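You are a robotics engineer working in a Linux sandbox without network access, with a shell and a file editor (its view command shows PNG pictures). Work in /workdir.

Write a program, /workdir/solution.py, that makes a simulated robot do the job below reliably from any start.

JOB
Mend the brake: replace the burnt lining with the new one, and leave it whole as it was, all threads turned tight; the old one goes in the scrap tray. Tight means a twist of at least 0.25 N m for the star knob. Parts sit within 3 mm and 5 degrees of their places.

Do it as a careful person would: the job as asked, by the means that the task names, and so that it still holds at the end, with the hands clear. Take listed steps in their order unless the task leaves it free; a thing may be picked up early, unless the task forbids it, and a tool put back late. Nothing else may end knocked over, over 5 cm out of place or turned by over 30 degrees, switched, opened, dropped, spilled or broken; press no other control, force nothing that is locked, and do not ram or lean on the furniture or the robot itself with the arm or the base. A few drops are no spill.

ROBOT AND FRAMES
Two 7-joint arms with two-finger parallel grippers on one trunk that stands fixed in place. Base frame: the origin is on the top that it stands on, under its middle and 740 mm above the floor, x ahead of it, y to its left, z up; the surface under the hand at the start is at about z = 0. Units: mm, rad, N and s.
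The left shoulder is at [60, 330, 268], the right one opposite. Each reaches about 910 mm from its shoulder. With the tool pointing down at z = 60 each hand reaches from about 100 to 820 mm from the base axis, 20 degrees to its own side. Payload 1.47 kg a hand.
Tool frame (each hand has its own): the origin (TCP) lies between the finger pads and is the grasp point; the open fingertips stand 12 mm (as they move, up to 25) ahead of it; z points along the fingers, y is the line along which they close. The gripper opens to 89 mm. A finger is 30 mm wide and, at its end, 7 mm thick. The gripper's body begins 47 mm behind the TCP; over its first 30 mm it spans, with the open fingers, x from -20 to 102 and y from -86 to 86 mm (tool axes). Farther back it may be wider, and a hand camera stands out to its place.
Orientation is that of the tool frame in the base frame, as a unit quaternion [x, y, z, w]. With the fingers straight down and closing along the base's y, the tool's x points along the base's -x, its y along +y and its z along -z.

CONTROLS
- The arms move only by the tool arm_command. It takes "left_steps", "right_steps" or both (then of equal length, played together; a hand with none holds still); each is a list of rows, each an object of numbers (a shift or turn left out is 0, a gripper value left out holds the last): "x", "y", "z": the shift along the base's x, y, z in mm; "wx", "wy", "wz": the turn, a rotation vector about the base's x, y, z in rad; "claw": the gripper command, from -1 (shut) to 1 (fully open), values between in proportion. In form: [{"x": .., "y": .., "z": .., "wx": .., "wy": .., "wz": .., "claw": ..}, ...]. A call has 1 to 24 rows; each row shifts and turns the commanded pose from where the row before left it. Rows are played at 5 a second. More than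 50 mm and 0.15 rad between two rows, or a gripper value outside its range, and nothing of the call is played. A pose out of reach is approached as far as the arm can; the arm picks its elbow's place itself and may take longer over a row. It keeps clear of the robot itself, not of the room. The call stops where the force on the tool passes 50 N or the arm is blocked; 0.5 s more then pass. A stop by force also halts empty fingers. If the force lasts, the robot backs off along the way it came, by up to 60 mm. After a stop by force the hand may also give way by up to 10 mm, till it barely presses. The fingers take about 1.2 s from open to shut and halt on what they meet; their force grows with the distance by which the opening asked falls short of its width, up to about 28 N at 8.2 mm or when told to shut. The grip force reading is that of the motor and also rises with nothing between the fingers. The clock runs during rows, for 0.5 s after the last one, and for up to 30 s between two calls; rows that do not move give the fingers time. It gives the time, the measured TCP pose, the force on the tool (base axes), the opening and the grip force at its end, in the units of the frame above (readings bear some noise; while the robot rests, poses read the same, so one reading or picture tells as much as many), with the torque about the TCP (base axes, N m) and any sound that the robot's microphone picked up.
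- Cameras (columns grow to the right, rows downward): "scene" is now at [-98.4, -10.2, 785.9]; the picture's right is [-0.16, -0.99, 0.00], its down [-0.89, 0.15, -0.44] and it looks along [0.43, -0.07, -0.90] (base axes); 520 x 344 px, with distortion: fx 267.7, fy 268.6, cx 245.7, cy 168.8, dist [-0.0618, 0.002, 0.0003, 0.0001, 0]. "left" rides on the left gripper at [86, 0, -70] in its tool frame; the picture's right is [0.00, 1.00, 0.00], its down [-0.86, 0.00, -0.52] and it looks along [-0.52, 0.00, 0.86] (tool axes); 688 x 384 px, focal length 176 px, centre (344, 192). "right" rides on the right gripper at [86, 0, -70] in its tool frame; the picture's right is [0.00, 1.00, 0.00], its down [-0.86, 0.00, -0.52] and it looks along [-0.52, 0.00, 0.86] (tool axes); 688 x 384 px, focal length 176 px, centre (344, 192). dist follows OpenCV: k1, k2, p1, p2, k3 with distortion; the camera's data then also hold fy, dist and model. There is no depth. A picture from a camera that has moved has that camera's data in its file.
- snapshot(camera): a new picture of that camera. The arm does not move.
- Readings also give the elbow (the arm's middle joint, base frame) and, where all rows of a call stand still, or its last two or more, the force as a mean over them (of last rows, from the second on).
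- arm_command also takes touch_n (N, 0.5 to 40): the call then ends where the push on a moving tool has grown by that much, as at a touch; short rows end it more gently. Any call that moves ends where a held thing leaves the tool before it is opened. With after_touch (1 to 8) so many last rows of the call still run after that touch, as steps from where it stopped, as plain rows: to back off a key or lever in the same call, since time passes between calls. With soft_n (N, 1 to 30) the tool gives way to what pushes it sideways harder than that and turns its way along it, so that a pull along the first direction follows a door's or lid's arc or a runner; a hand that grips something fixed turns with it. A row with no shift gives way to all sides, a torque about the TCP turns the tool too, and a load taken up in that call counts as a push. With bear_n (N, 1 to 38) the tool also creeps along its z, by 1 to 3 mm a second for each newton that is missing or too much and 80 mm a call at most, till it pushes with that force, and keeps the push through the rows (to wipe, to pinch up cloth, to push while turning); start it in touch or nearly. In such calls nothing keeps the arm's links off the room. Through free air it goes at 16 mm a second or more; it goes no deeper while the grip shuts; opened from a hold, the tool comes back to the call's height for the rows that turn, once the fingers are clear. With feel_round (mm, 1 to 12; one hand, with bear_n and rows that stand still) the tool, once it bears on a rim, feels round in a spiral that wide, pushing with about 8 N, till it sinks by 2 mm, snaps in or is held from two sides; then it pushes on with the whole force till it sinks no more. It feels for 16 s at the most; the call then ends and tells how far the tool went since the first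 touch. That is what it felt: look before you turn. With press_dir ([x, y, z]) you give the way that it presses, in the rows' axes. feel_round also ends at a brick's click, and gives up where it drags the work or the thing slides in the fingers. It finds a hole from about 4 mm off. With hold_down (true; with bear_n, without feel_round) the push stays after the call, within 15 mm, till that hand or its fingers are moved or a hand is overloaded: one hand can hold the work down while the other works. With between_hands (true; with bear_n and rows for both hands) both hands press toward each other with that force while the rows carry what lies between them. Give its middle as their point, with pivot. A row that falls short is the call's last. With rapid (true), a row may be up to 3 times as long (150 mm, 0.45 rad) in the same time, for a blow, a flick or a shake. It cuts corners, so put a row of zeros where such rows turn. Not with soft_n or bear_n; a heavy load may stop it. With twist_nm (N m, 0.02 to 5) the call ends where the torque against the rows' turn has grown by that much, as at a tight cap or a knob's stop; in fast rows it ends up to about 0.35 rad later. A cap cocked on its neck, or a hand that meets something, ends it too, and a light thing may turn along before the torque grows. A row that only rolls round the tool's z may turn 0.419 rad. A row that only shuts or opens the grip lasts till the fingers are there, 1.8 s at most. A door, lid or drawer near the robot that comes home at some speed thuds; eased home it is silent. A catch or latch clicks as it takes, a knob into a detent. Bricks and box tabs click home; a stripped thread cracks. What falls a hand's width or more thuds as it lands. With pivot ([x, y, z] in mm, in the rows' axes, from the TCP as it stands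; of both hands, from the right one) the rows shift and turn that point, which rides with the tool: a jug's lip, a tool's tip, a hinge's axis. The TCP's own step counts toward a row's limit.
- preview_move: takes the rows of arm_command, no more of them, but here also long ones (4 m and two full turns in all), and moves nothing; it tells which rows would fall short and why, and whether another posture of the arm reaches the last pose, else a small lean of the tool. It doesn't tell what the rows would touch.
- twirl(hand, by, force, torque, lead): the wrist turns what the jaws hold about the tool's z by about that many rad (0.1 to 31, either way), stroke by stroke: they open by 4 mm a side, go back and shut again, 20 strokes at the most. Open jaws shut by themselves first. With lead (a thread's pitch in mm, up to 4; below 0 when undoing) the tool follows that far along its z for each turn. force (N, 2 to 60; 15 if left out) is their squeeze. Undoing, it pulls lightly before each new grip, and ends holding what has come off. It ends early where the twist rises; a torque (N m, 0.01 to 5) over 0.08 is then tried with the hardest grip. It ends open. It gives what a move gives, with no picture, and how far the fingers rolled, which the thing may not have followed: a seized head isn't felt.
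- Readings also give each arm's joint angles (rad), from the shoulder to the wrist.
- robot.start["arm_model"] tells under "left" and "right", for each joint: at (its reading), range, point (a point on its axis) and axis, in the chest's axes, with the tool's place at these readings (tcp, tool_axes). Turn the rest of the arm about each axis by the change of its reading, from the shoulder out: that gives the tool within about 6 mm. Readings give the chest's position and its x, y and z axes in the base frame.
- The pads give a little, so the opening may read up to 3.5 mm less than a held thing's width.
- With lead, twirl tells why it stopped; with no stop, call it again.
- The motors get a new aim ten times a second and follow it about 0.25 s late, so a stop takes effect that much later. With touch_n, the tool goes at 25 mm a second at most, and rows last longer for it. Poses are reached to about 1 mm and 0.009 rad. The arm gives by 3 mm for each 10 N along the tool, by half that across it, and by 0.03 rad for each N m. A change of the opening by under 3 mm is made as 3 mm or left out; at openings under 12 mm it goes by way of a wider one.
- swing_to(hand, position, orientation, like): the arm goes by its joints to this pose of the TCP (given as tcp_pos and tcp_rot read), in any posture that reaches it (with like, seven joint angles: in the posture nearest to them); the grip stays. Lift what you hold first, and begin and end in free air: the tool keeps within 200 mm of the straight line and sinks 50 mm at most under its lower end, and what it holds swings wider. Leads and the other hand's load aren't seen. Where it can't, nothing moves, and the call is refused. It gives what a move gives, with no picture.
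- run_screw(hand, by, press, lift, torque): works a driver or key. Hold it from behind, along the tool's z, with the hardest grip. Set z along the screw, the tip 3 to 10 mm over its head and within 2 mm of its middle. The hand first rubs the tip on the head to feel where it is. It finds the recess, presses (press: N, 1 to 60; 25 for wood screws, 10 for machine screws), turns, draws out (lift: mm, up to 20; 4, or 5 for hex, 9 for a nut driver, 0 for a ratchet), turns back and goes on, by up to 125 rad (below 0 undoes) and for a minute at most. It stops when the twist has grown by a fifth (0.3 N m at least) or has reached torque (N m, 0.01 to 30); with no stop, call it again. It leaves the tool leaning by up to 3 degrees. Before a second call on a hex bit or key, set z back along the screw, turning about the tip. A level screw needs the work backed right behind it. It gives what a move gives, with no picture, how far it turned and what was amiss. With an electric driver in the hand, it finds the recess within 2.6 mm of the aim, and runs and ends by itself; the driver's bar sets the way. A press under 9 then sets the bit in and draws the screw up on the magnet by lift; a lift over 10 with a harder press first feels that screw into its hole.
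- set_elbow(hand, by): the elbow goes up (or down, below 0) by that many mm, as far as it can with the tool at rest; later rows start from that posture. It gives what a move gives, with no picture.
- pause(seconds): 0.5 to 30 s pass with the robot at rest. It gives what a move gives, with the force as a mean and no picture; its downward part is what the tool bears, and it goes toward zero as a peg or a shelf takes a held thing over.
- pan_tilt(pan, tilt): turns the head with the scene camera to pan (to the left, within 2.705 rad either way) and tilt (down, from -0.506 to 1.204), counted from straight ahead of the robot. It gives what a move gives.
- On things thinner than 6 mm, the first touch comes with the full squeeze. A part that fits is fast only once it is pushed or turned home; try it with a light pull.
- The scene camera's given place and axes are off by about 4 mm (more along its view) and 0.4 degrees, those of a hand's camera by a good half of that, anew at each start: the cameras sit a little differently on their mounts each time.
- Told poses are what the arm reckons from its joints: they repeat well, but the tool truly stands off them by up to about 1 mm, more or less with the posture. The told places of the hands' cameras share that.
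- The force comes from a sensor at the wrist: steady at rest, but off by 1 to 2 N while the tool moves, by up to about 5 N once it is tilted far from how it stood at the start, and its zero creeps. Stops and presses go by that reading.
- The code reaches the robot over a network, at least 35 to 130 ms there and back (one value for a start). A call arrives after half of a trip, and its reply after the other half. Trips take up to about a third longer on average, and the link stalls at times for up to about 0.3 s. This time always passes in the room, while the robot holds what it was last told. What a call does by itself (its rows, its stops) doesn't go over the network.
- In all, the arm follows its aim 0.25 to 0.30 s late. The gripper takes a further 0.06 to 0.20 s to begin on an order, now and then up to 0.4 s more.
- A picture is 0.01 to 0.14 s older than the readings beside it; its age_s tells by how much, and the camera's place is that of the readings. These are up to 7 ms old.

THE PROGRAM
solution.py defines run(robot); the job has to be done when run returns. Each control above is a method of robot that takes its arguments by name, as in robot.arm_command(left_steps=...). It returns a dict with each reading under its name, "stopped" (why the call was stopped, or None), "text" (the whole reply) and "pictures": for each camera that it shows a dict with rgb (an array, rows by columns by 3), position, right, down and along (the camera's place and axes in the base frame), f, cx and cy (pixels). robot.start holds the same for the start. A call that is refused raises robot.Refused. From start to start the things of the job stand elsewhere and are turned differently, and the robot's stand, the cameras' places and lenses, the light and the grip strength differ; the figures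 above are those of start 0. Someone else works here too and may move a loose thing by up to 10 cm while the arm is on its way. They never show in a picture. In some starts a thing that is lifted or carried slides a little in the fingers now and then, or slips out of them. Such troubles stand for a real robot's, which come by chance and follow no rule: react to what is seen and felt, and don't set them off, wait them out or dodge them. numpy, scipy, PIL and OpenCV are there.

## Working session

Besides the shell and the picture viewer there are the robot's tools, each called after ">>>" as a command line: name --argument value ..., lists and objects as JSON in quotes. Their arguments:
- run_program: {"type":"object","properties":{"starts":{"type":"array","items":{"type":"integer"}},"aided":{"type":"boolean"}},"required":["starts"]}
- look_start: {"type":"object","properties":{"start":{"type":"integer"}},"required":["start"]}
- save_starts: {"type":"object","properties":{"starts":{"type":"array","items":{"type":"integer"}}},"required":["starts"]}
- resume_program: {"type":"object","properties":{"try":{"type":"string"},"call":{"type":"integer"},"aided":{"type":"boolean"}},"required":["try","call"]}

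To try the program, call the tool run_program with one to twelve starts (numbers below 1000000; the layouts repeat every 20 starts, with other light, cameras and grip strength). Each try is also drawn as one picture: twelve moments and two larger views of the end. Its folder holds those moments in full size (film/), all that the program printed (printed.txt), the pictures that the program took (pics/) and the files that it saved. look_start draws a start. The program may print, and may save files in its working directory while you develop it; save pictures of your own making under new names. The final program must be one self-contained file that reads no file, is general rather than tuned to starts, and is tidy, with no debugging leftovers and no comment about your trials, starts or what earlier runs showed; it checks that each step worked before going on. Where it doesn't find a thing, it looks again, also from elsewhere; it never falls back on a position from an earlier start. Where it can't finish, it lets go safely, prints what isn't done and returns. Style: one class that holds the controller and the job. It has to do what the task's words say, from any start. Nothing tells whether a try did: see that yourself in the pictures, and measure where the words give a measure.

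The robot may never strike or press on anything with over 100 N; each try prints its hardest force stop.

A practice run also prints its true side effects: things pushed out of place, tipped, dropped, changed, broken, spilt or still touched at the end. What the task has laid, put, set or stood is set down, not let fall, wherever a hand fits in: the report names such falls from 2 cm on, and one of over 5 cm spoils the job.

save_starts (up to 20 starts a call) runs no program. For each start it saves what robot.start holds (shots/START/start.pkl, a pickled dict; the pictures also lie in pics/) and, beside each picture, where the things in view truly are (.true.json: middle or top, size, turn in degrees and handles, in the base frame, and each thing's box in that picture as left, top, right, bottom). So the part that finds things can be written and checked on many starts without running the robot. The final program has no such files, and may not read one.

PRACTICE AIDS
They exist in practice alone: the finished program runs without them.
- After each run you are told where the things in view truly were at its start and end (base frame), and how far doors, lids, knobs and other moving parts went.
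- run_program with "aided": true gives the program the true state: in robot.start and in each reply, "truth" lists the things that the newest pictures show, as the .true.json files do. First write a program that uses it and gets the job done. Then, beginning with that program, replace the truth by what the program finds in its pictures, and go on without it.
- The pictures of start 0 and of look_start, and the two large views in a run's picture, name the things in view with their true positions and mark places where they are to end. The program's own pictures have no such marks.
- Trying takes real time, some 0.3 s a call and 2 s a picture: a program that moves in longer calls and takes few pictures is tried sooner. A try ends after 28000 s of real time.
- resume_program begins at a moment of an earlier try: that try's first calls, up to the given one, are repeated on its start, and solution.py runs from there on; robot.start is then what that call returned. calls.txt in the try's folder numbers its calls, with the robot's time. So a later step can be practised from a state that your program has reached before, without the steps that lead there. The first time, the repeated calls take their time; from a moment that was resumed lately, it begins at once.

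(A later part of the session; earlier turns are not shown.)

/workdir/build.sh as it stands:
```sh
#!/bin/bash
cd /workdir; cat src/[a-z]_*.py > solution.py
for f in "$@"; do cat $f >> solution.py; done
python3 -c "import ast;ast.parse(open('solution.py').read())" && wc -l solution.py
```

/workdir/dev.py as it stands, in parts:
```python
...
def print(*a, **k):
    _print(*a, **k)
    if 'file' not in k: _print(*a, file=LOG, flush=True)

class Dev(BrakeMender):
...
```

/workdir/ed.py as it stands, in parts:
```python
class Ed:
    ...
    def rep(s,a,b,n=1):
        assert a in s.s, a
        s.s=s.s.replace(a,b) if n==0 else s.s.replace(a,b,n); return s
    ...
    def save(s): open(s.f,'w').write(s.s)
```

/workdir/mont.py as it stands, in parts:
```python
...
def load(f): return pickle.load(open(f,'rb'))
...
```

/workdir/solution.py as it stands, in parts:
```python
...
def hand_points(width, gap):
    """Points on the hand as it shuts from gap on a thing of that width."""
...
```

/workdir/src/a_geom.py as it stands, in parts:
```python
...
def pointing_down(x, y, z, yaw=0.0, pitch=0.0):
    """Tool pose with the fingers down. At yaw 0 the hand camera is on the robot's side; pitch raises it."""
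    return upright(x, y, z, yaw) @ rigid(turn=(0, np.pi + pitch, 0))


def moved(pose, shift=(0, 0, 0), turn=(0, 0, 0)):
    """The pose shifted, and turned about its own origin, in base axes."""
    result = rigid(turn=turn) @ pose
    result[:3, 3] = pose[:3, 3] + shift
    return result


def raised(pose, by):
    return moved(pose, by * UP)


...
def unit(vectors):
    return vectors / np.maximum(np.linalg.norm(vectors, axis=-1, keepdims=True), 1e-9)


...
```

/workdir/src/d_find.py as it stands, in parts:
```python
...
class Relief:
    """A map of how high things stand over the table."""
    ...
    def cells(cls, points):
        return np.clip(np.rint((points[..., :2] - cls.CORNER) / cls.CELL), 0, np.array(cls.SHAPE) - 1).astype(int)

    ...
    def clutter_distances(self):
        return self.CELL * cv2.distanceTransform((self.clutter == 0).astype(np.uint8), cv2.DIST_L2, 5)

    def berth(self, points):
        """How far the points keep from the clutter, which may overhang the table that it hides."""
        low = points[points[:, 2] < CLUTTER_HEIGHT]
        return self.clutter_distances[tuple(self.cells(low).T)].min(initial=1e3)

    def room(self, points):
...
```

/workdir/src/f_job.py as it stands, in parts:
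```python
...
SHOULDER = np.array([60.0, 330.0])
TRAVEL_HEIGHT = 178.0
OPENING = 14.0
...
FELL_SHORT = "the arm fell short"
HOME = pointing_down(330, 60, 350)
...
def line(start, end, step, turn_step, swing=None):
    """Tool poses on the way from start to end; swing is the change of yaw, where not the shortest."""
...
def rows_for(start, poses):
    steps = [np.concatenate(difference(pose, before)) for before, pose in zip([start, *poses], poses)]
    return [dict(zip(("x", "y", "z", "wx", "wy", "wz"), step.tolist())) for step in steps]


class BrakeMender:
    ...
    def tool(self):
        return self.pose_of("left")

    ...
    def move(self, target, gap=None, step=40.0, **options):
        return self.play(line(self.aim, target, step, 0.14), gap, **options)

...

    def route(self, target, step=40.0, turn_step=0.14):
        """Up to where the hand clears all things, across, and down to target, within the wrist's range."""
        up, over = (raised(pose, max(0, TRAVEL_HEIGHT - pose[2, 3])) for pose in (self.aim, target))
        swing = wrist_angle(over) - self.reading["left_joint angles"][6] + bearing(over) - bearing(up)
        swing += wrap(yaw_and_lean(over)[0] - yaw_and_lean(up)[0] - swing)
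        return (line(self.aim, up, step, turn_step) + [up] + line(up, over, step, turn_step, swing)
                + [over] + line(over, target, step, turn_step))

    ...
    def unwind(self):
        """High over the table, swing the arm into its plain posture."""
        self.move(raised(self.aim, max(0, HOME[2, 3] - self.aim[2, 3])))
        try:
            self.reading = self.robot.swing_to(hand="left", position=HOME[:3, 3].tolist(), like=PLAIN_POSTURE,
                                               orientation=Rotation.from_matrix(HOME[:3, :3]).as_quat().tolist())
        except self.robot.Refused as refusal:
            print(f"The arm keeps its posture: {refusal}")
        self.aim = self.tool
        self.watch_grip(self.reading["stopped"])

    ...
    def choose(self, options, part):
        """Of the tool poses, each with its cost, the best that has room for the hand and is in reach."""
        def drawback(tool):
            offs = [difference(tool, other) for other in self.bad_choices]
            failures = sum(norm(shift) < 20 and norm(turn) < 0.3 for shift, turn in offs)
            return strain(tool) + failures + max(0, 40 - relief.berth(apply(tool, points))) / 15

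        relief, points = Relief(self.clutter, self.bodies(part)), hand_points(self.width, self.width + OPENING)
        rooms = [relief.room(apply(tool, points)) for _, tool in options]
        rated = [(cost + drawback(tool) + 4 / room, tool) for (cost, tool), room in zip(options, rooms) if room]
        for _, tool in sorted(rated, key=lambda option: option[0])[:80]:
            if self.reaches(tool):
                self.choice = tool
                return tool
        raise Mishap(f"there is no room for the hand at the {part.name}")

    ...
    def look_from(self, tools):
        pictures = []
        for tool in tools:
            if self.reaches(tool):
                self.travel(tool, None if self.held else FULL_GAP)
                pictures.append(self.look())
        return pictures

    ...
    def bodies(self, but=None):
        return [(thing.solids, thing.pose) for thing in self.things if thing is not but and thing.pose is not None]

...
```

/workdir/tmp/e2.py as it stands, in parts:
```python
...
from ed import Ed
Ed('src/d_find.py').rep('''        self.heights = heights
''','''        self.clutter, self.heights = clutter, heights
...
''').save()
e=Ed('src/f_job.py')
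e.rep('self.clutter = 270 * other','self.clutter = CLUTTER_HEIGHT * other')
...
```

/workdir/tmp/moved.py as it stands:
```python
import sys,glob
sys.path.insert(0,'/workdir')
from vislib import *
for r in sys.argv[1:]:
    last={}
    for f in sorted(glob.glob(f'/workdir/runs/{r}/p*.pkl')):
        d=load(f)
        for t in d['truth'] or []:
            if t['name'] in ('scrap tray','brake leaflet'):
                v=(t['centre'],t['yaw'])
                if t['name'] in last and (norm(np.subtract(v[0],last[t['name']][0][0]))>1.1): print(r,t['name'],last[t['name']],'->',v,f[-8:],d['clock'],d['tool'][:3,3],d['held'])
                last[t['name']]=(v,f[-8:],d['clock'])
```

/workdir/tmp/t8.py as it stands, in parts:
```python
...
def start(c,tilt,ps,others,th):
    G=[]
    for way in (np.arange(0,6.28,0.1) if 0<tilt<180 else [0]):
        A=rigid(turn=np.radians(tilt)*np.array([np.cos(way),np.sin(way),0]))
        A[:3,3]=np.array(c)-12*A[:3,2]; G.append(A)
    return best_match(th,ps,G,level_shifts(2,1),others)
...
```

```bash
cd /workdir && sed -n '/SCRAP/,/THREAD_ON/p' runs/039_start94/log.txt | cut -c1-200; echo; sed -n '/SCRAP/,/THREAD_ON/p' runs/039_start98/log.txt | cut -c1-200; python3 tmp/moved.py $(ls runs | grep ^039)
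```

```text
 286.6 SCRAP burnt lining
 286.6   choose burnt lining [ 302.05 -258.73   33.29] yaw 144 lean 30 wrist 0.55 j [ 0.4 -0.5  0.7]
 290.0   confirm scrap tray [26] q=0.71 s=-0.0 [ 317.3 -266.3    0. ] yaw 69.4 tilt 0.1 | err [ 2.3 -0.3  0. ] 0.4 tilt 0
 290.0   gauge burnt lining [27] q=0.83 s=0.0 [ 305.5 -260.9   69.1] yaw -20.4 tilt 0.2 | err [2.2 0.  0.1] 0.6 tilt 0
 295.2     stop: row 6 (the force on the tool changed  [ 301.3 -259.7   33.1] F [-0.2, -0.3, 0.2] T [0.05, -0.05, 0.04]
 295.2   down burnt lining [] q=0.00 s=0.0 [ 305.2 -261.7    3.7] yaw -20.9 tilt 0.2 | err [ 2.9  1.2 -0.3] 0.1 tilt 0 F [-0.2, -0.3, 0.2] T [0.05, -0.05, 0.04]
 297.4   confirm burnt lining [28] q=0.78 s=-0.3 [ 305.  -262.2    4. ] yaw -20.8 tilt 0.1 | err [ 2.7 -0.3 -0. ] 0.2 tilt 0
 297.4 TAKE new lining
 297.4   choose new lining [176.8  228.87  28.25] yaw 127 lean 20 wrist -0.21 j [0.6 0.7 0.8]
 302.8   confirm new lining [29] q=0.86 s=0.0 [175.3 230.2  -0. ] yaw 111.6 tilt 0.0 | err [ 0.2 -0.1 -0. ] 0.6 tilt 0
 310.9 PARK new lining
Trying again: there is no room for the hand at the new lining.
 310.9 TAKE_STOCK new lining
 310.9 PARK new lining
Trying again: there is no room for the hand at the new lining.
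 310.9 UNWIND
 317.6     stop: l short [176.8 228.4 162.1] F [0.0, -0.2, -0.8] T [0.02, -0.01, -0.01]
The arm keeps its posture: it found no way there; nothing moved
 317.6 TAKE_STOCK new lining
 325.1   confirm star knob [30, 31] q=0.82 s=0.1 [311.4 182.5  -0. ] yaw -103.2 tilt 0.0 | err [ 0.4  0.5 -0. ] -0.2 tilt 0
 325.1 PARK new lining
 325.1   choose new lining [409.92 174.37  29.01] yaw -125 lean 20 wrist 1.37 j [-1.4  1.1  2.2]
 329.1   gauge new lining [32] q=0.85 s=0.1 [409.2 170.5  45.7] yaw -140.3 tilt 0.2 | err [ 1.4  1.1 -0.3] -0.3 tilt 0
 333.6     stop: row 6 (the force on the tool changed  [409.7 174.1  28.5] F [0.2, -0.3, 0.1] T [0.06, 0.04, -0.02]
 333.6   down new lining [] q=0.00 s=0.1 [408.2 171.2  -0.5] yaw -140.3 tilt 0.2 | err [ 0.4  1.8 -0.5] -0.3 tilt 0 F [0.2, -0.3, 0.1] T [0.06, 0.04, -0.02]
 335.8 TAKE_STOCK new lining
 342.9   confirm new lining [33, 34] q=0.82 s=0.2 [407.3 170.5  -0. ] yaw -140.5 tilt 0.0 | err [ 0.5  1.1 -0. ] -0.5 tilt 0
 342.9   confirm star knob [33, 34] q=0.83 s=0.1 [311.5 182.6  -0. ] yaw -104.3 tilt 0.0 | err [ 0.5  0.6 -0. ] -1.3 tilt 0
 342.9 TAKE new lining
 342.9 UNWIND
 349.7   choose new lining [407.31 170.48  24.48] yaw 40 lean 0 wrist -2.02 j [ 0.8 -0.3  0. ]
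 353.2   confirm new lining [35] q=0.86 s=-0.1 [408.6 170.1  -0. ] yaw -140.5 tilt 0.0 | err [ 1.8  0.7 -0. ] -0.5 tilt 0
 360.8 THREAD_ON new lining

 291.9 SCRAP burnt lining
 291.9   choose burnt lining [ 352.41 -155.35   33.21] yaw 165 lean 30 wrist 0.76 j [ 0.3 -0.7  0.7]
 295.2   confirm scrap tray [26] q=0.91 s=-0.0 [ 365.2 -162.5    0. ] yaw 52.5 tilt 0.0 | err [-0.8  0.5  0. ] -0.5 tilt 0
 295.2   gauge burnt lining [27] q=0.82 s=0.2 [ 356.5 -155.9   69.1] yaw -37.6 tilt 0.3 | err [-0.4  1.   0.1] 0.4 tilt 0
 300.4     stop: row 6 (the force on the tool changed  [ 353.4 -156.9   33.4] F [-0.1, 0.1, -0.3] T [0.03, -0.05, 0.06]
 300.4   down burnt lining [] q=0.00 s=0.2 [ 357.1 -157.1    3.8] yaw -37.2 tilt 0.2 | err [-0.7  1.  -0.2] -0.2 tilt 0 F [-0.1, 0.1, -0.3] T [0.03, -0.05, 0.06]
 302.6   confirm burnt lining [28] q=0.75 s=-0.0 [ 358.  -157.2    4. ] yaw -37.5 tilt 0.0 | err [ 0.1 -0.3  0. ] 0.5 tilt 0
 302.6 TAKE new lining
 302.6   choose new lining [202.83 251.96  28.26] yaw -66 lean 20 wrist 2.48 j [0.4 0.5 0.8]
 310.4   confirm new lining [29] q=0.84 s=0.1 [202.  253.6  -0. ] yaw 98.0 tilt 0.0 | err [ 0.4 -1.  -0. ] 0.0 tilt 0
Trying again: the fingers missed the new lining.
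 319.1 TAKE_STOCK new lining
 328.0   confirm new lining [30, 31] q=0.20 s=0.0 [200.  248.3  -0. ] yaw -91.7 tilt 0.0 | err [-2.2 47.8 -0. ] -177.7 tilt 0
 328.0   confirm star knob [30, 31] q=0.87 s=0.0 [326.3 282.6  -0. ] yaw -103.7 tilt 0.0 | err [ 0.3  0.6 -0. ] -0.7 tilt 0
 328.0 SEARCH new lining
 328.0   sighting new lining [30, 31] q=0.92 s=0.0 [202.5 200.5  -0. ] yaw 86.8 tilt 0.0 | err [ 0.3  0.  -0. ] 0.8 tilt 0
 328.0   sighting new lining [30, 31] q=0.46 s=0.0 [203.1  63.2  11. ] yaw -1.2 tilt 0.0 | err [ 2.6  1.  11. ] -0.2 tilt 0
 338.4   sighting new lining [32, 33] q=0.90 s=-0.2 [202.4 200.7  -0. ] yaw 86.2 tilt 0.0 | err [ 0.2  0.2 -0. ] 0.2 tilt 0
 338.4   confirm new lining [32, 33] q=0.90 s=-0.2 [202.3 200.7  -0. ] yaw 86.3 tilt 0.0 | err [ 0.1  0.2 -0. ] 0.3 tilt 0
 338.4 TAKE new lining
 338.4   choose new lining [202.35 200.73  24.49] yaw -94 lean 0 wrist 2.24 j [ 0.7 -0.7  0.1]
 345.5   confirm new lining [34] q=0.85 s=0.1 [202.4 200.1  -0. ] yaw 85.8 tilt 0.0 | err [ 0.2 -0.4 -0. ] -0.2 tilt 0
 353.6 THREAD_ON new lining
```

```bash
cd /workdir && grep -n " 30[2-9]\.\| 31[0-9]\." runs/039_start94/calls.txt | grep -v preview | head -20; grep -c preview runs/039_start94/calls.txt; cat resume.py | head -30; python3 - <<'EOF'
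import pickle
d=pickle.load(open('/workdir/shots/0/start.pkl','rb'))
for j in d['arm_model']['left']['joints'] if isinstance(d['arm_model']['left'],dict) and 'joints' in d['arm_model']['left'] else [d['arm_model']['left']]: print(j)
EOF
```

```text
171:171 302.8 s arm_command
172:172 302.9 s snapshot
173:173 304.2 s arm_command
174:174 307.8 s arm_command
175:175 309.7 s arm_command
176:176 310.9 s arm_command
259:259 317.6 s arm_command
126
"""usage: resume.py RUN PIC  -> prints a restore(d) function with that picture's state"""
import sys,glob,pickle,numpy as np
d=pickle.load(open(glob.glob(f'/workdir/runs/{sys.argv[1]}*')[0]+f'/p{int(sys.argv[2]):03d}.pkl','rb'))
L=lambda a: None if a is None else np.round(a,5).tolist()
print(f'''

def restore(robot):
    d = Dev(robot)
    d.mount = np.array({L(d['mount'])})
    poses = {({n:L(T) for n,T in d['poses'].items()})}
    for t in d.things:
        t.pose = None if poses[t.name] is None else np.array(poses[t.name])
        if t.name == {d['held']!r}: d.held, d.grip = t, np.array({L(d['grip'])})
    d.clutter[300:] = 270
    return d
''')
{'at': [1.1198, -0.82327, -0.4311, 2.17538, -0.3159, 1.73241, -2.37731], 'range': [[-3.05433, 3.05433], [-2.02458, 2.05949], [-3.05433, 3.05433], [-0.05236, 3.15905], [-3.05433, 3.05433], [-1.65806, 3.10669], [-3.05433, 3.05433]], 'point': [[60.0, 330.0, 0.0], [60.0, 330.0, 0.0], [-33.7, 523.4, 199.2], [0.2, 503.8, 234.2], [252.3, 295.6, 362.3], [252.3, 295.6, 362.3], [307.3, 242.9, 265.3]], 'axis': [[0.0, 0.0, -1.0], [0.9, 0.4358, 0.0], [0.3196, -0.6601, -0.6798], [0.6939, 0.6516, -0.3064], [-0.7126, 0.6827, -0.1617], [0.6918, 0.7221, 0.0002], [-0.0007, 0.0004, 1.0]], 'slides': [False, False, False, False, False, False, False], 'tcp': [307.4, 242.9, 115.5], 'tool_axes': [[-1.0, -0.0002,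 -0.0007], [-0.0002, 1.0, -0.0004], [0.0007, -0.0004, -1.0]]}
```

```bash
cd /workdir && cat > tmp/r1.py <<'EOF'

def run(robot):
    d = Dev(robot)
    print(d.tool[:3,3], d.reading['left_joint angles'], d.reading['left_elbow'])
    up = raised(d.aim, 178 - d.aim[2,3])
    r = robot.preview_move(left_steps=rows_for(d.aim, d.route(pointing_down(400,170,30,np.radians(-125),0.35), 400, 1.0)))
    print(r['text']); print({k:v for k,v in r.items() if k!='text'})
    r = robot.preview_move(left_steps=rows_for(d.aim, line(d.aim, up, 15, 0.1)))
    print(r['text'])
    out = np.r_[unit(up[:2,3]-SHOULDER),0]
    for k in (20,40,80):
        r = robot.preview_move(left_steps=rows_for(d.aim, [raised(d.aim,60), moved(up, k*out)]))
        print(k, r['text'])
    d.move(raised(d.aim, 100)); print(d.tool[:3,3], d.reading['left_joint angles'], d.reading['left_elbow'])
    d.move(raised(d.aim, 100)); print(d.tool[:3,3], d.reading['left_joint angles'], d.reading['left_elbow'], d.reading['text'])
EOF
./build.sh dev.py tmp/r1.py
```

```text
1637 solution.py
```

>>> resume_program --try "039_start94" --call 176 --aided true

```text
start 94: the program ran to its end; ended at 314 s after 7 calls; force stops 0; side effects: rb lining low is still touched; picture: runs/040_start94/film.png
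truly, at the start (base frame, mm): lining middle [171.0, 241.0, 6.0], turned 21.0 degrees; brake disc middle [310.0, 50.0, 58.0], turned -90.0 degrees; lining middle [322.0, 50.0, 69.0], turned -90.0 degrees; spring plate middle [310.0, 50.0, 91.0], turned -90.0 degrees; star knob middle [310.0, 50.0, 119.0], turned -90.0 degrees; burnt lining middle [322.0, 50.0, 46.0], turned -90.0 degrees; scrap top [315.0, -266.0, 4.0], turned -111.0 degrees; brake leaflet middle [602.0, -58.0, 133.0], turned -104.0 degrees; scrap tray middle [315.0, -266.0, 13.0], turned -111.0 degrees
truly, at the end (base frame, mm): lining middle [170.0, 242.0, 220.0], turned 21.0 degrees; brake disc middle [198.0, -37.0, 7.0], turned -90.0 degrees; lining middle [323.0, -82.0, 6.0], turned -90.0 degrees; spring plate middle [195.0, 62.0, 16.0], turned -90.0 degrees; star knob middle [311.0, 182.0, 12.0], turned 167.0 degrees; burnt lining middle [313.0, -266.0, 10.0], turned -111.0 degrees; scrap top [315.0, -266.0, 4.0], turned -111.0 degrees
[176.1 228.   43.9] [-1.225, 1.332, 1.738, 2.923, -1.117, 1.63, 0.745] [203.9, 578.0, 346.1]
left hand would fall short: row 1 (row 1: the arm would meet the robot's body; short by 15.0 mm and 0.0 rad; another posture of the arm reaches the last pose)
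{'stopped': None, 'left hand would fall short': "row 1 (row 1: the arm would meet the robot's body; short by 15.0 mm and 0.0 rad; another posture of the arm reaches the last pose)", 'truth': [{'name': 'lining', 'centre': [170.0, 241.0, 20.0], 'size': [52.0, 75.0, 11.0], 'yaw': 21.0, 'tilt': 0, 'foot_top_z': [15.0, 26.0]}, {'name': 'brake disc', 'centre': [198.0, -37.0, 7.0], 'size': [50.0, 50.0, 13.0], 'yaw': -90.0, 'tilt': 0, 'foot_top_z': [0.0, 13.0]}, {'name': 'lining', 'centre': [323.0, -82.0, 6.0], 'size': [52.0, 75.0, 11.0], 'yaw': -90.0, 'tilt': 0, 'foot_top_z': [0.0, 11.0]}, {'name': 'spring plate', 'centre': [195.0, 62.0, 16.0], 'size': [48.0, 48.0, 32.0], 'yaw': -90.0, 'tilt': 0, 'foot_top_z': [0.0, 32.0]}, {'name': 'star knob', 'centre': [311.0, 182.0, 12.0], 'size': [46.0, 46.0, 24.0], 'yaw': 167.0, 'tilt': 0, 'foot_top_z': [0.0, 24.0]}, {'name': 'burnt lining', 'centre': [313.0, -266.0, 10.0], 'size': [52.0, 75.0, 11.0], 'yaw': -111.0, 'tilt': 0, 'foot_top_z': [4.0, 15.0]}, {'name': 'scrap', 'top': [315.0, -266.0, 4.0], 'size': [124.0, 124.0], 'yaw': -111.0}], 'pictures': {}}
every row is in reach
20 every row is in reach
40 every row is in reach
80 every row is in reach
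[176.6 228.9 143.8] [-1.208, 1.395, 2.145, 2.806, -0.737, 1.843, 0.752] [202.0, 578.9, 348.0]
[177.1 228.6 243.6] [-1.176, 1.281, 2.414, 2.583, -0.468, 1.977, 0.728] [195.9, 565.1, 390.2] clock: 313.5
left_tcp_pos: [177.1, 228.6, 243.6]
left_tcp_rot: [0.879, -0.443, -0.155, -0.079]
left_wrist_force: [0.0, -0.4, -0.9]
left_wrist_torque: [0.08, -0.01, -0.01]
left_finger_gap: 51.9
left_grasp_force: 26.4
left_joint angles: [-1.176, 1.281, 2.414, 2.583, -0.468, 1.977, 0.728]
left_elbow: [195.9, 565.1, 390.2]
right_tcp_pos: [260.3, -540.0, 380.7]
right_tcp_rot: [-0.001, 1.0, -0.002, 0.0]
right_wrist_force: [0.7, -0.1, 0.1]
right_wrist_torque: [0.03, 0.1, -0.01]
right_finger_gap: 88.8
right_grasp_force: 0.0
right_joint angles: [1.005, -1.326, -0.628, 2.032, -0.794, 2.21, -2.854]
right_elbow: [-61.0, -578.0, 379.9]
left joints allow a turn about the tool's z of: [0.349, -2.967]
chest position: [0.3, -0.1, 267.9]
chest axes: [[1.0, 0.0, 0.0], [0.0, 1.0, 0.0], [0.0, 0.0, 1.0]]
head pan, tilt: [-0.175, 1.15]
```

```bash
cd /workdir && cat > tmp/e3.py <<'EOF'
import sys; sys.path.insert(0,'/workdir')
from ed import Ed
Ed('src/d_find.py').rep('''        return self.CELL * cv2.distanceTransform((self.clutter == 0).astype(np.uint8), cv2.DIST_L2, 5)
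''','''        return cv2.distanceTransform((self.clutter == 0).astype(np.uint8), cv2.DIST_L2, 5)
''').rep('''        return self.clutter_distances[tuple(self.cells(low).T)].min(initial=1e3)
''','''        return self.CELL * self.clutter_distances[tuple(self.cells(low).T)].min(initial=max(self.SHAPE))
''').save()
e=Ed('src/f_job.py')
e.rep('''    def route(self, target, step=40.0, turn_step=0.14):
''','''    def rise(self, height=TRAVEL_HEIGHT):
        """Go straight up to that height; where the arm cannot, also a little toward its easiest place."""
        top = raised(self.aim, height - self.aim[2, 3])
        if height > self.aim[2, 3] + 2 and self.move(top, step=25) == FELL_SHORT:
            self.move(moved(top, 30 * unit((HOME - top)[:3, 3] * [1, 1, 0])), step=25)

    def route(self, target, step=40.0, turn_step=0.14):
''')
e.rep('''        self.move(raised(self.aim, max(0, HOME[2, 3] - self.aim[2, 3])))
''','''        self.rise(HOME[2, 3])
''',0)
e.rep('''        relief, points = Relief(self.clutter, self.bodies(part)), hand_points(self.width, self.width + OPENING)
        rooms =''','''        self.rise()
        relief, points = Relief(self.clutter, self.bodies(part)), hand_points(self.width, self.width + OPENING)
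        rooms =''')
e.rep('''        pictures = []
        for tool in tools:
''','''        self.rise()
        pictures = []
        for tool in tools:
''')
e.rep('''"""Of the tool poses, each with its cost, the best that has room for the hand and is in reach."""''',
      '''"""Rise, and pick of the tool poses, each with its cost, the best that has room and is in reach."""''')
e.save()
EOF
python3 tmp/e3.py && ./build.sh dev.py && grep -n "rise(" solution.py
```

```text
1630 solution.py
879:    def rise(self, height=TRAVEL_HEIGHT):
906:        self.rise(HOME[2, 3])
930:        self.rise()
947:        self.rise()
1535:        self.rise(HOME[2, 3])
```

>>> run_program --starts '[94,114,102,105,117,118,100,101,104,106,107,108]' --aided true

```text
start 94: the program ran to its end; ended at 746 s after 438 calls; force stops 0; side effects: none; picture: runs/041_start94/film.png
truly, at the start (base frame, mm): lining middle [171.0, 241.0, 6.0], turned 21.0 degrees; brake disc middle [310.0, 50.0, 58.0], turned -90.0 degrees; lining middle [322.0, 50.0, 69.0], turned -90.0 degrees; spring plate middle [310.0, 50.0, 91.0], turned -90.0 degrees; star knob middle [310.0, 50.0, 119.0], turned -90.0 degrees; burnt lining middle [322.0, 50.0, 46.0], turned -90.0 degrees; scrap top [315.0, -266.0, 4.0], turned -111.0 degrees; brake leaflet middle [602.0, -58.0, 133.0], turned -104.0 degrees; scrap tray middle [315.0, -266.0, 13.0], turned -111.0 degrees
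truly, at the end (base frame, mm): lining middle [321.0, 50.0, 46.0], turned -89.0 degrees; brake disc middle [310.0, 50.0, 57.0], turned -90.0 degrees; lining middle [321.0, 49.0, 69.0], turned -90.0 degrees; spring plate middle [310.0, 49.0, 91.0], turned 36.0 degrees; star knob middle [310.0, 50.0, 119.0], turned 82.0 degrees; burnt lining middle [315.0, -267.0, 10.0], turned -111.0 degrees; scrap top [315.0, -266.0, 4.0], turned -111.0 degrees; brake leaflet middle [602.0, -58.0, 133.0], turned -104.0 degrees
Trying again: the spring plate slipped out of the fingers.
Trying again: the spring plate is not where it was put.
Trying again: something lies where the spring plate was to go.
Trying again: the brake disc slipped out of the fingers.
The brake is mended.
mount [-1.44 -2.38 -3.89] [0.14 0.04 0.  ] pictures 67 cpu 95

start 114: the program ran to its end; ended at 649 s after 390 calls; force stops 0; side effects: none; picture: runs/041_start114/film.png
truly, at the start (base frame, mm): lining middle [171.0, 241.0, 6.0], turned 21.0 degrees; brake disc middle [310.0, 50.0, 58.0], turned -90.0 degrees; lining middle [322.0, 50.0, 69.0], turned -90.0 degrees; spring plate middle [310.0, 50.0, 91.0], turned -90.0 degrees; star knob middle [310.0, 50.0, 119.0], turned -90.0 degrees; burnt lining middle [322.0, 50.0, 46.0], turned -90.0 degrees; scrap top [315.0, -266.0, 4.0], turned -111.0 degrees; brake leaflet middle [602.0, -58.0, 133.0], turned -104.0 degrees; scrap tray middle [315.0, -266.0, 13.0], turned -111.0 degrees
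truly, at the end (base frame, mm): lining middle [320.0, 50.0, 46.0], turned -89.0 degrees; brake disc middle [310.0, 50.0, 57.0], turned 1.0 degrees; lining middle [321.0, 50.0, 69.0], turned -90.0 degrees; spring plate middle [310.0, 49.0, 91.0], turned -63.0 degrees; star knob middle [310.0, 50.0, 119.0], turned 80.0 degrees; burnt lining middle [315.0, -267.0, 10.0], turned 159.0 degrees; scrap top [315.0, -266.0, 4.0], turned -111.0 degrees; brake leaflet middle [602.0, -58.0, 133.0], turned -104.0 degrees
Trying again: the spring plate is not where it was.
The brake is mended.
mount [-0.24  0.76  2.31] [ 0.16 -0.05 -0.03] pictures 58 cpu 63

start 102: the program ran to its end; ended at 652 s after 364 calls; force stops 0; side effects: none; picture: runs/041_start102/film.png
truly, at the start (base frame, mm): lining middle [125.0, 180.0, 6.0], turned -51.0 degrees; brake disc middle [260.0, 150.0, 58.0], turned -90.0 degrees; lining middle [272.0, 150.0, 69.0], turned -90.0 degrees; spring plate middle [260.0, 150.0, 91.0], turned -90.0 degrees; star knob middle [260.0, 150.0, 119.0], turned -90.0 degrees; burnt lining middle [272.0, 150.0, 46.0], turned -90.0 degrees; scrap top [187.0, 0.0, 4.0], turned -121.0 degrees; brake leaflet middle [522.0, 94.0, 133.0], turned -91.0 degrees; scrap tray middle [187.0, 0.0, 13.0], turned -121.0 degrees
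truly, at the end (base frame, mm): lining middle [271.0, 150.0, 46.0], turned -90.0 degrees; brake disc middle [260.0, 150.0, 57.0], turned -91.0 degrees; lining middle [271.0, 150.0, 69.0], turned -90.0 degrees; spring plate middle [260.0, 150.0, 91.0], turned -90.0 degrees; star knob middle [260.0, 150.0, 119.0], turned 55.0 degrees; burnt lining middle [187.0, -1.0, 10.0], turned 149.0 degrees; scrap top [187.0, 0.0, 4.0], turned -121.0 degrees; brake leaflet middle [522.0, 94.0, 133.0], turned -91.0 degrees; scrap tray middle [187.0, 0.0, 13.0], turned -121.0 degrees
The brake is mended.
mount [ 0.22  1.39 -3.44] [0.23 0.02 0.02] pictures 49 cpu 76

start 105: the program ran to its end; ended at 681 s after 412 calls; force stops 0; side effects: none; picture: runs/041_start105/film.png
truly, at the start (base frame, mm): lining middle [181.0, 319.0, 6.0], turned -133.0 degrees; brake disc middle [310.0, 100.0, 58.0], turned -90.0 degrees; lining middle [322.0, 100.0, 69.0], turned -90.0 degrees; spring plate middle [310.0, 100.0, 91.0], turned -90.0 degrees; star knob middle [310.0, 100.0, 119.0], turned -90.0 degrees; burnt lining middle [322.0, 100.0, 46.0], turned -90.0 degrees; scrap top [230.0, -153.0, 4.0], turned -104.0 degrees; scrap tray middle [230.0, -153.0, 13.0], turned -104.0 degrees; brake leaflet middle [645.0, 89.0, 133.0], turned -79.0 degrees
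truly, at the end (base frame, mm): lining middle [321.0, 100.0, 46.0], turned -90.0 degrees; brake disc middle [310.0, 100.0, 57.0], turned -91.0 degrees; lining middle [322.0, 100.0, 69.0], turned -90.0 degrees; spring plate middle [311.0, 100.0, 91.0], turned -87.0 degrees; star knob middle [310.0, 100.0, 119.0], turned 75.0 degrees; burnt lining middle [230.0, -153.0, 10.0], turned -171.0 degrees; scrap top [230.0, -153.0, 4.0], turned -104.0 degrees; brake leaflet middle [645.0, 89.0, 133.0], turned -79.0 degrees; scrap tray middle [230.0, -153.0, 13.0], turned -104.0 degrees
Trying again: the fingers met something on the way to the new lining.
The brake is mended.
mount [-2.86 -0.8   0.21] [ 0.08 -0.01 -0.03] pictures 62 cpu 65

start 117: the program ran to its end; ended at 627 s after 370 calls; force stops 0; side effects: none; picture: runs/041_start117/film.png
truly, at the start (base frame, mm): lining middle [154.0, 241.0, 6.0], turned -36.0 degrees; brake disc middle [310.0, 50.0, 58.0], turned -90.0 degrees; lining middle [322.0, 50.0, 69.0], turned -90.0 degrees; spring plate middle [310.0, 50.0, 91.0], turned -90.0 degrees; star knob middle [310.0, 50.0, 119.0], turned -90.0 degrees; burnt lining middle [322.0, 50.0, 46.0], turned -90.0 degrees; scrap top [214.0, -167.0, 4.0], turned -96.0 degrees; brake leaflet middle [624.0, 61.0, 133.0], turned -103.0 degrees; scrap tray middle [214.0, -167.0, 13.0], turned -96.0 degrees
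truly, at the end (base frame, mm): lining middle [321.0, 50.0, 46.0], turned -92.0 degrees; brake disc middle [310.0, 50.0, 57.0], turned 0.0 degrees; lining middle [321.0, 50.0, 69.0], turned -90.0 degrees; spring plate middle [311.0, 50.0, 91.0], turned -90.0 degrees; star knob middle [310.0, 50.0, 119.0], turned 85.0 degrees; burnt lining middle [212.0, -169.0, 10.0], turned -119.0 degrees; scrap top [214.0, -167.0, 4.0], turned -96.0 degrees; brake leaflet middle [624.0, 61.0, 133.0], turned -103.0 degrees; scrap tray middle [214.0, -167.0, 13.0], turned -96.0 degrees
The brake is mended.
mount [-1.5   0.74  2.36] [0.05 0.03 0.02] pictures 49 cpu 56

start 118: the program ran to its end; ended at 651 s after 377 calls; force stops 0; side effects: none; picture: runs/041_start118/film.png
truly, at the start (base frame, mm): lining middle [200.0, 266.0, 6.0], turned 8.0 degrees; brake disc middle [310.0, 150.0, 58.0], turned -90.0 degrees; lining middle [322.0, 150.0, 69.0], turned -90.0 degrees; spring plate middle [310.0, 150.0, 91.0], turned -90.0 degrees; star knob middle [310.0, 150.0, 119.0], turned -90.0 degrees; burnt lining middle [322.0, 150.0, 46.0], turned -90.0 degrees; scrap top [366.0, -163.0, 4.0], turned -127.0 degrees; brake leaflet middle [582.0, 214.0, 133.0], turned -75.0 degrees; scrap tray middle [366.0, -163.0, 13.0], turned -127.0 degrees
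truly, at the end (base frame, mm): lining middle [321.0, 150.0, 46.0], turned -89.0 degrees; brake disc middle [310.0, 150.0, 57.0], turned -90.0 degrees; lining middle [321.0, 150.0, 69.0], turned -90.0 degrees; spring plate middle [310.0, 149.0, 91.0], turned -91.0 degrees; star knob middle [310.0, 150.0, 119.0], turned 83.0 degrees; burnt lining middle [367.0, -164.0, 10.0], turned -128.0 degrees; scrap top [366.0, -163.0, 4.0], turned -127.0 degrees; brake leaflet middle [582.0, 214.0, 133.0], turned -75.0 degrees
The brake is mended.
mount [ 0.9  -2.84 -2.11] [0.   0.07 0.04] pictures 53 cpu 73

start 100: the program ran to its end; ended at 596 s after 356 calls; force stops 0; side effects: none; picture: runs/041_start100/film.png
truly, at the start (base frame, mm): lining middle [195.0, 112.0, 6.0], turned 125.0 degrees; brake disc middle [310.0, 100.0, 58.0], turned -90.0 degrees; lining middle [322.0, 100.0, 69.0], turned -90.0 degrees; spring plate middle [310.0, 100.0, 91.0], turned -90.0 degrees; star knob middle [310.0, 100.0, 119.0], turned -90.0 degrees; burnt lining middle [322.0, 100.0, 46.0], turned -90.0 degrees; scrap top [358.0, -197.0, 4.0], turned -107.0 degrees; brake leaflet middle [572.0, 149.0, 133.0], turned -103.0 degrees; scrap tray middle [358.0, -197.0, 13.0], turned -107.0 degrees
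truly, at the end (base frame, mm): lining middle [321.0, 100.0, 46.0], turned -90.0 degrees; brake disc middle [310.0, 100.0, 57.0], turned -1.0 degrees; lining middle [322.0, 100.0, 69.0], turned -90.0 degrees; spring plate middle [310.0, 99.0, 91.0], turned -87.0 degrees; star knob middle [310.0, 100.0, 119.0], turned 76.0 degrees; burnt lining middle [359.0, -199.0, 10.0], turned -174.0 degrees; scrap top [358.0, -197.0, 4.0], turned -107.0 degrees; brake leaflet middle [572.0, 149.0, 133.0], turned -103.0 degrees
The brake is mended.
mount [-1.16  1.11  0.32] [ 0.01 -0.07 -0.06] pictures 50 cpu 59

start 101: the program ran to its end; ended at 588 s after 349 calls; force stops 0; side effects: none; picture: runs/041_start101/film.png
truly, at the start (base frame, mm): lining middle [279.0, 207.0, 6.0], turned 61.0 degrees; brake disc middle [310.0, 50.0, 58.0], turned -90.0 degrees; lining middle [322.0, 50.0, 69.0], turned -90.0 degrees; spring plate middle [310.0, 50.0, 91.0], turned -90.0 degrees; star knob middle [310.0, 50.0, 119.0], turned -90.0 degrees; burnt lining middle [322.0, 50.0, 46.0], turned -90.0 degrees; scrap top [454.0, -218.0, 4.0], turned -73.0 degrees; scrap tray middle [454.0, -218.0, 13.0], turned -73.0 degrees; brake leaflet middle [642.0, 112.0, 133.0], turned -104.0 degrees
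truly, at the end (base frame, mm): lining middle [321.0, 50.0, 46.0], turned -90.0 degrees; brake disc middle [310.0, 50.0, 57.0], turned -91.0 degrees; lining middle [322.0, 50.0, 69.0], turned -90.0 degrees; spring plate middle [311.0, 49.0, 91.0], turned -62.0 degrees; star knob middle [310.0, 50.0, 119.0], turned 85.0 degrees; burnt lining middle [455.0, -219.0, 10.0], turned -95.0 degrees; scrap top [454.0, -218.0, 4.0], turned -73.0 degrees; brake leaflet middle [642.0, 112.0, 133.0], turned -104.0 degrees
The brake is mended.
mount [-0.49 -0.7  -2.33] [0.2  0.14 0.06] pictures 47 cpu 57

start 104: the program ran to its end; ended at 613 s after 354 calls; force stops 0; side effects: none; picture: runs/041_start104/film.png
truly, at the start (base frame, mm): lining middle [229.0, 134.0, 6.0], turned -50.0 degrees; brake disc middle [310.0, 50.0, 58.0], turned -90.0 degrees; lining middle [322.0, 50.0, 69.0], turned -90.0 degrees; spring plate middle [310.0, 50.0, 91.0], turned -90.0 degrees; star knob middle [310.0, 50.0, 119.0], turned -90.0 degrees; burnt lining middle [322.0, 50.0, 46.0], turned -90.0 degrees; scrap top [268.0, -128.0, 4.0], turned -121.0 degrees; brake leaflet middle [593.0, 32.0, 133.0], turned -101.0 degrees; scrap tray middle [268.0, -128.0, 13.0], turned -121.0 degrees
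truly, at the end (base frame, mm): lining middle [322.0, 50.0, 46.0], turned -90.0 degrees; brake disc middle [310.0, 50.0, 57.0], turned -90.0 degrees; lining middle [321.0, 50.0, 69.0], turned -90.0 degrees; spring plate middle [310.0, 50.0, 91.0], turned -61.0 degrees; star knob middle [310.0, 50.0, 119.0], turned 82.0 degrees; burnt lining middle [269.0, -130.0, 10.0], turned -122.0 degrees; scrap top [268.0, -128.0, 4.0], turned -121.0 degrees; brake leaflet middle [593.0, 32.0, 133.0], turned -101.0 degrees; scrap tray middle [268.0, -128.0, 13.0], turned -121.0 degrees
Trying again: the fingers missed the brake disc.
The brake is mended.
mount [-0.68  1.45  2.62] [0.46 0.06 0.03] pictures 51 cpu 59

start 106: the program ran to its end; ended at 601 s after 372 calls; force stops 0; side effects: none; picture: runs/041_start106/film.png
truly, at the start (base frame, mm): lining middle [406.0, 141.0, 6.0], turned -40.0 degrees; brake disc middle [260.0, 0.0, 58.0], turned -90.0 degrees; lining middle [272.0, 0.0, 69.0], turned -90.0 degrees; spring plate middle [260.0, 0.0, 91.0], turned -90.0 degrees; star knob middle [260.0, 0.0, 119.0], turned -90.0 degrees; burnt lining middle [272.0, 0.0, 46.0], turned -90.0 degrees; scrap top [227.0, -278.0, 4.0], turned -80.0 degrees; brake leaflet middle [616.0, -17.0, 133.0], turned -89.0 degrees; scrap tray middle [227.0, -278.0, 13.0], turned -80.0 degrees
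truly, at the end (base frame, mm): lining middle [271.0, 0.0, 46.0], turned -90.0 degrees; brake disc middle [260.0, 0.0, 57.0], turned -1.0 degrees; lining middle [270.0, 0.0, 69.0], turned -90.0 degrees; spring plate middle [259.0, -1.0, 91.0], turned -87.0 degrees; star knob middle [260.0, 0.0, 119.0], turned 84.0 degrees; burnt lining middle [227.0, -278.0, 10.0], turned -102.0 degrees; scrap top [227.0, -278.0, 4.0], turned -80.0 degrees; brake leaflet middle [616.0, -17.0, 133.0], turned -89.0 degrees; scrap tray middle [227.0, -278.0, 13.0], turned -80.0 degrees
The brake is mended.
mount [ 0.27  2.   -1.48] [ 0.41 -0.07 -0.07] pictures 51 cpu 58

start 107: the program ran to its end; ended at 610 s after 370 calls; force stops 0; side effects: none; picture: runs/041_start107/film.png
truly, at the start (base frame, mm): lining middle [283.0, 294.0, 6.0], turned -123.0 degrees; brake disc middle [310.0, 50.0, 58.0], turned -90.0 degrees; lining middle [322.0, 50.0, 69.0], turned -90.0 degrees; spring plate middle [310.0, 50.0, 91.0], turned -90.0 degrees; star knob middle [310.0, 50.0, 119.0], turned -90.0 degrees; burnt lining middle [322.0, 50.0, 46.0], turned -90.0 degrees; scrap top [301.0, -167.0, 4.0], turned -109.0 degrees; scrap tray middle [301.0, -167.0, 13.0], turned -109.0 degrees; brake leaflet middle [560.0, 54.0, 133.0], turned -98.0 degrees
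truly, at the end (base frame, mm): lining middle [322.0, 50.0, 46.0], turned -90.0 degrees; brake disc middle [310.0, 50.0, 57.0], turned -90.0 degrees; lining middle [321.0, 50.0, 69.0], turned -90.0 degrees; spring plate middle [311.0, 49.0, 91.0], turned -62.0 degrees; star knob middle [310.0, 50.0, 119.0], turned 79.0 degrees; burnt lining middle [301.0, -168.0, 10.0], turned -110.0 degrees; scrap top [301.0, -167.0, 4.0], turned -109.0 degrees; brake leaflet middle [560.0, 54.0, 133.0], turned -98.0 degrees; scrap tray middle [301.0, -167.0, 13.0], turned -109.0 degrees
The brake is mended.
mount [ 1.39  2.26 -5.17] [0.19 0.06 0.02] pictures 52 cpu 61

start 108: the program ran to its end; ended at 589 s after 352 calls; force stops 0; side effects: none; picture: runs/041_start108/film.png
truly, at the start (base frame, mm): lining middle [413.0, 184.0, 6.0], turned -37.0 degrees; brake disc middle [310.0, 50.0, 58.0], turned -90.0 degrees; lining middle [322.0, 50.0, 69.0], turned -90.0 degrees; spring plate middle [310.0, 50.0, 91.0], turned -90.0 degrees; star knob middle [310.0, 50.0, 119.0], turned -90.0 degrees; burnt lining middle [322.0, 50.0, 46.0], turned -90.0 degrees; scrap top [203.0, -200.0, 4.0], turned -129.0 degrees; brake leaflet middle [580.0, 82.0, 133.0], turned -90.0 degrees; scrap tray middle [203.0, -200.0, 13.0], turned -129.0 degrees
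truly, at the end (base frame, mm): lining middle [321.0, 50.0, 46.0], turned -91.0 degrees; brake disc middle [310.0, 50.0, 57.0], turned 0.0 degrees; lining middle [322.0, 50.0, 69.0], turned -90.0 degrees; spring plate middle [310.0, 49.0, 91.0], turned -88.0 degrees; star knob middle [310.0, 50.0, 119.0], turned 78.0 degrees; burnt lining middle [203.0, -202.0, 10.0], turned -152.0 degrees; scrap top [203.0, -200.0, 4.0], turned -129.0 degrees; brake leaflet middle [580.0, 82.0, 133.0], turned -90.0 degrees; scrap tray middle [203.0, -200.0, 13.0], turned -129.0 degrees
The brake is mended.
mount [0.43 0.63 1.98] [ 0.24 -0.01 -0.03] pictures 49 cpu 58
```

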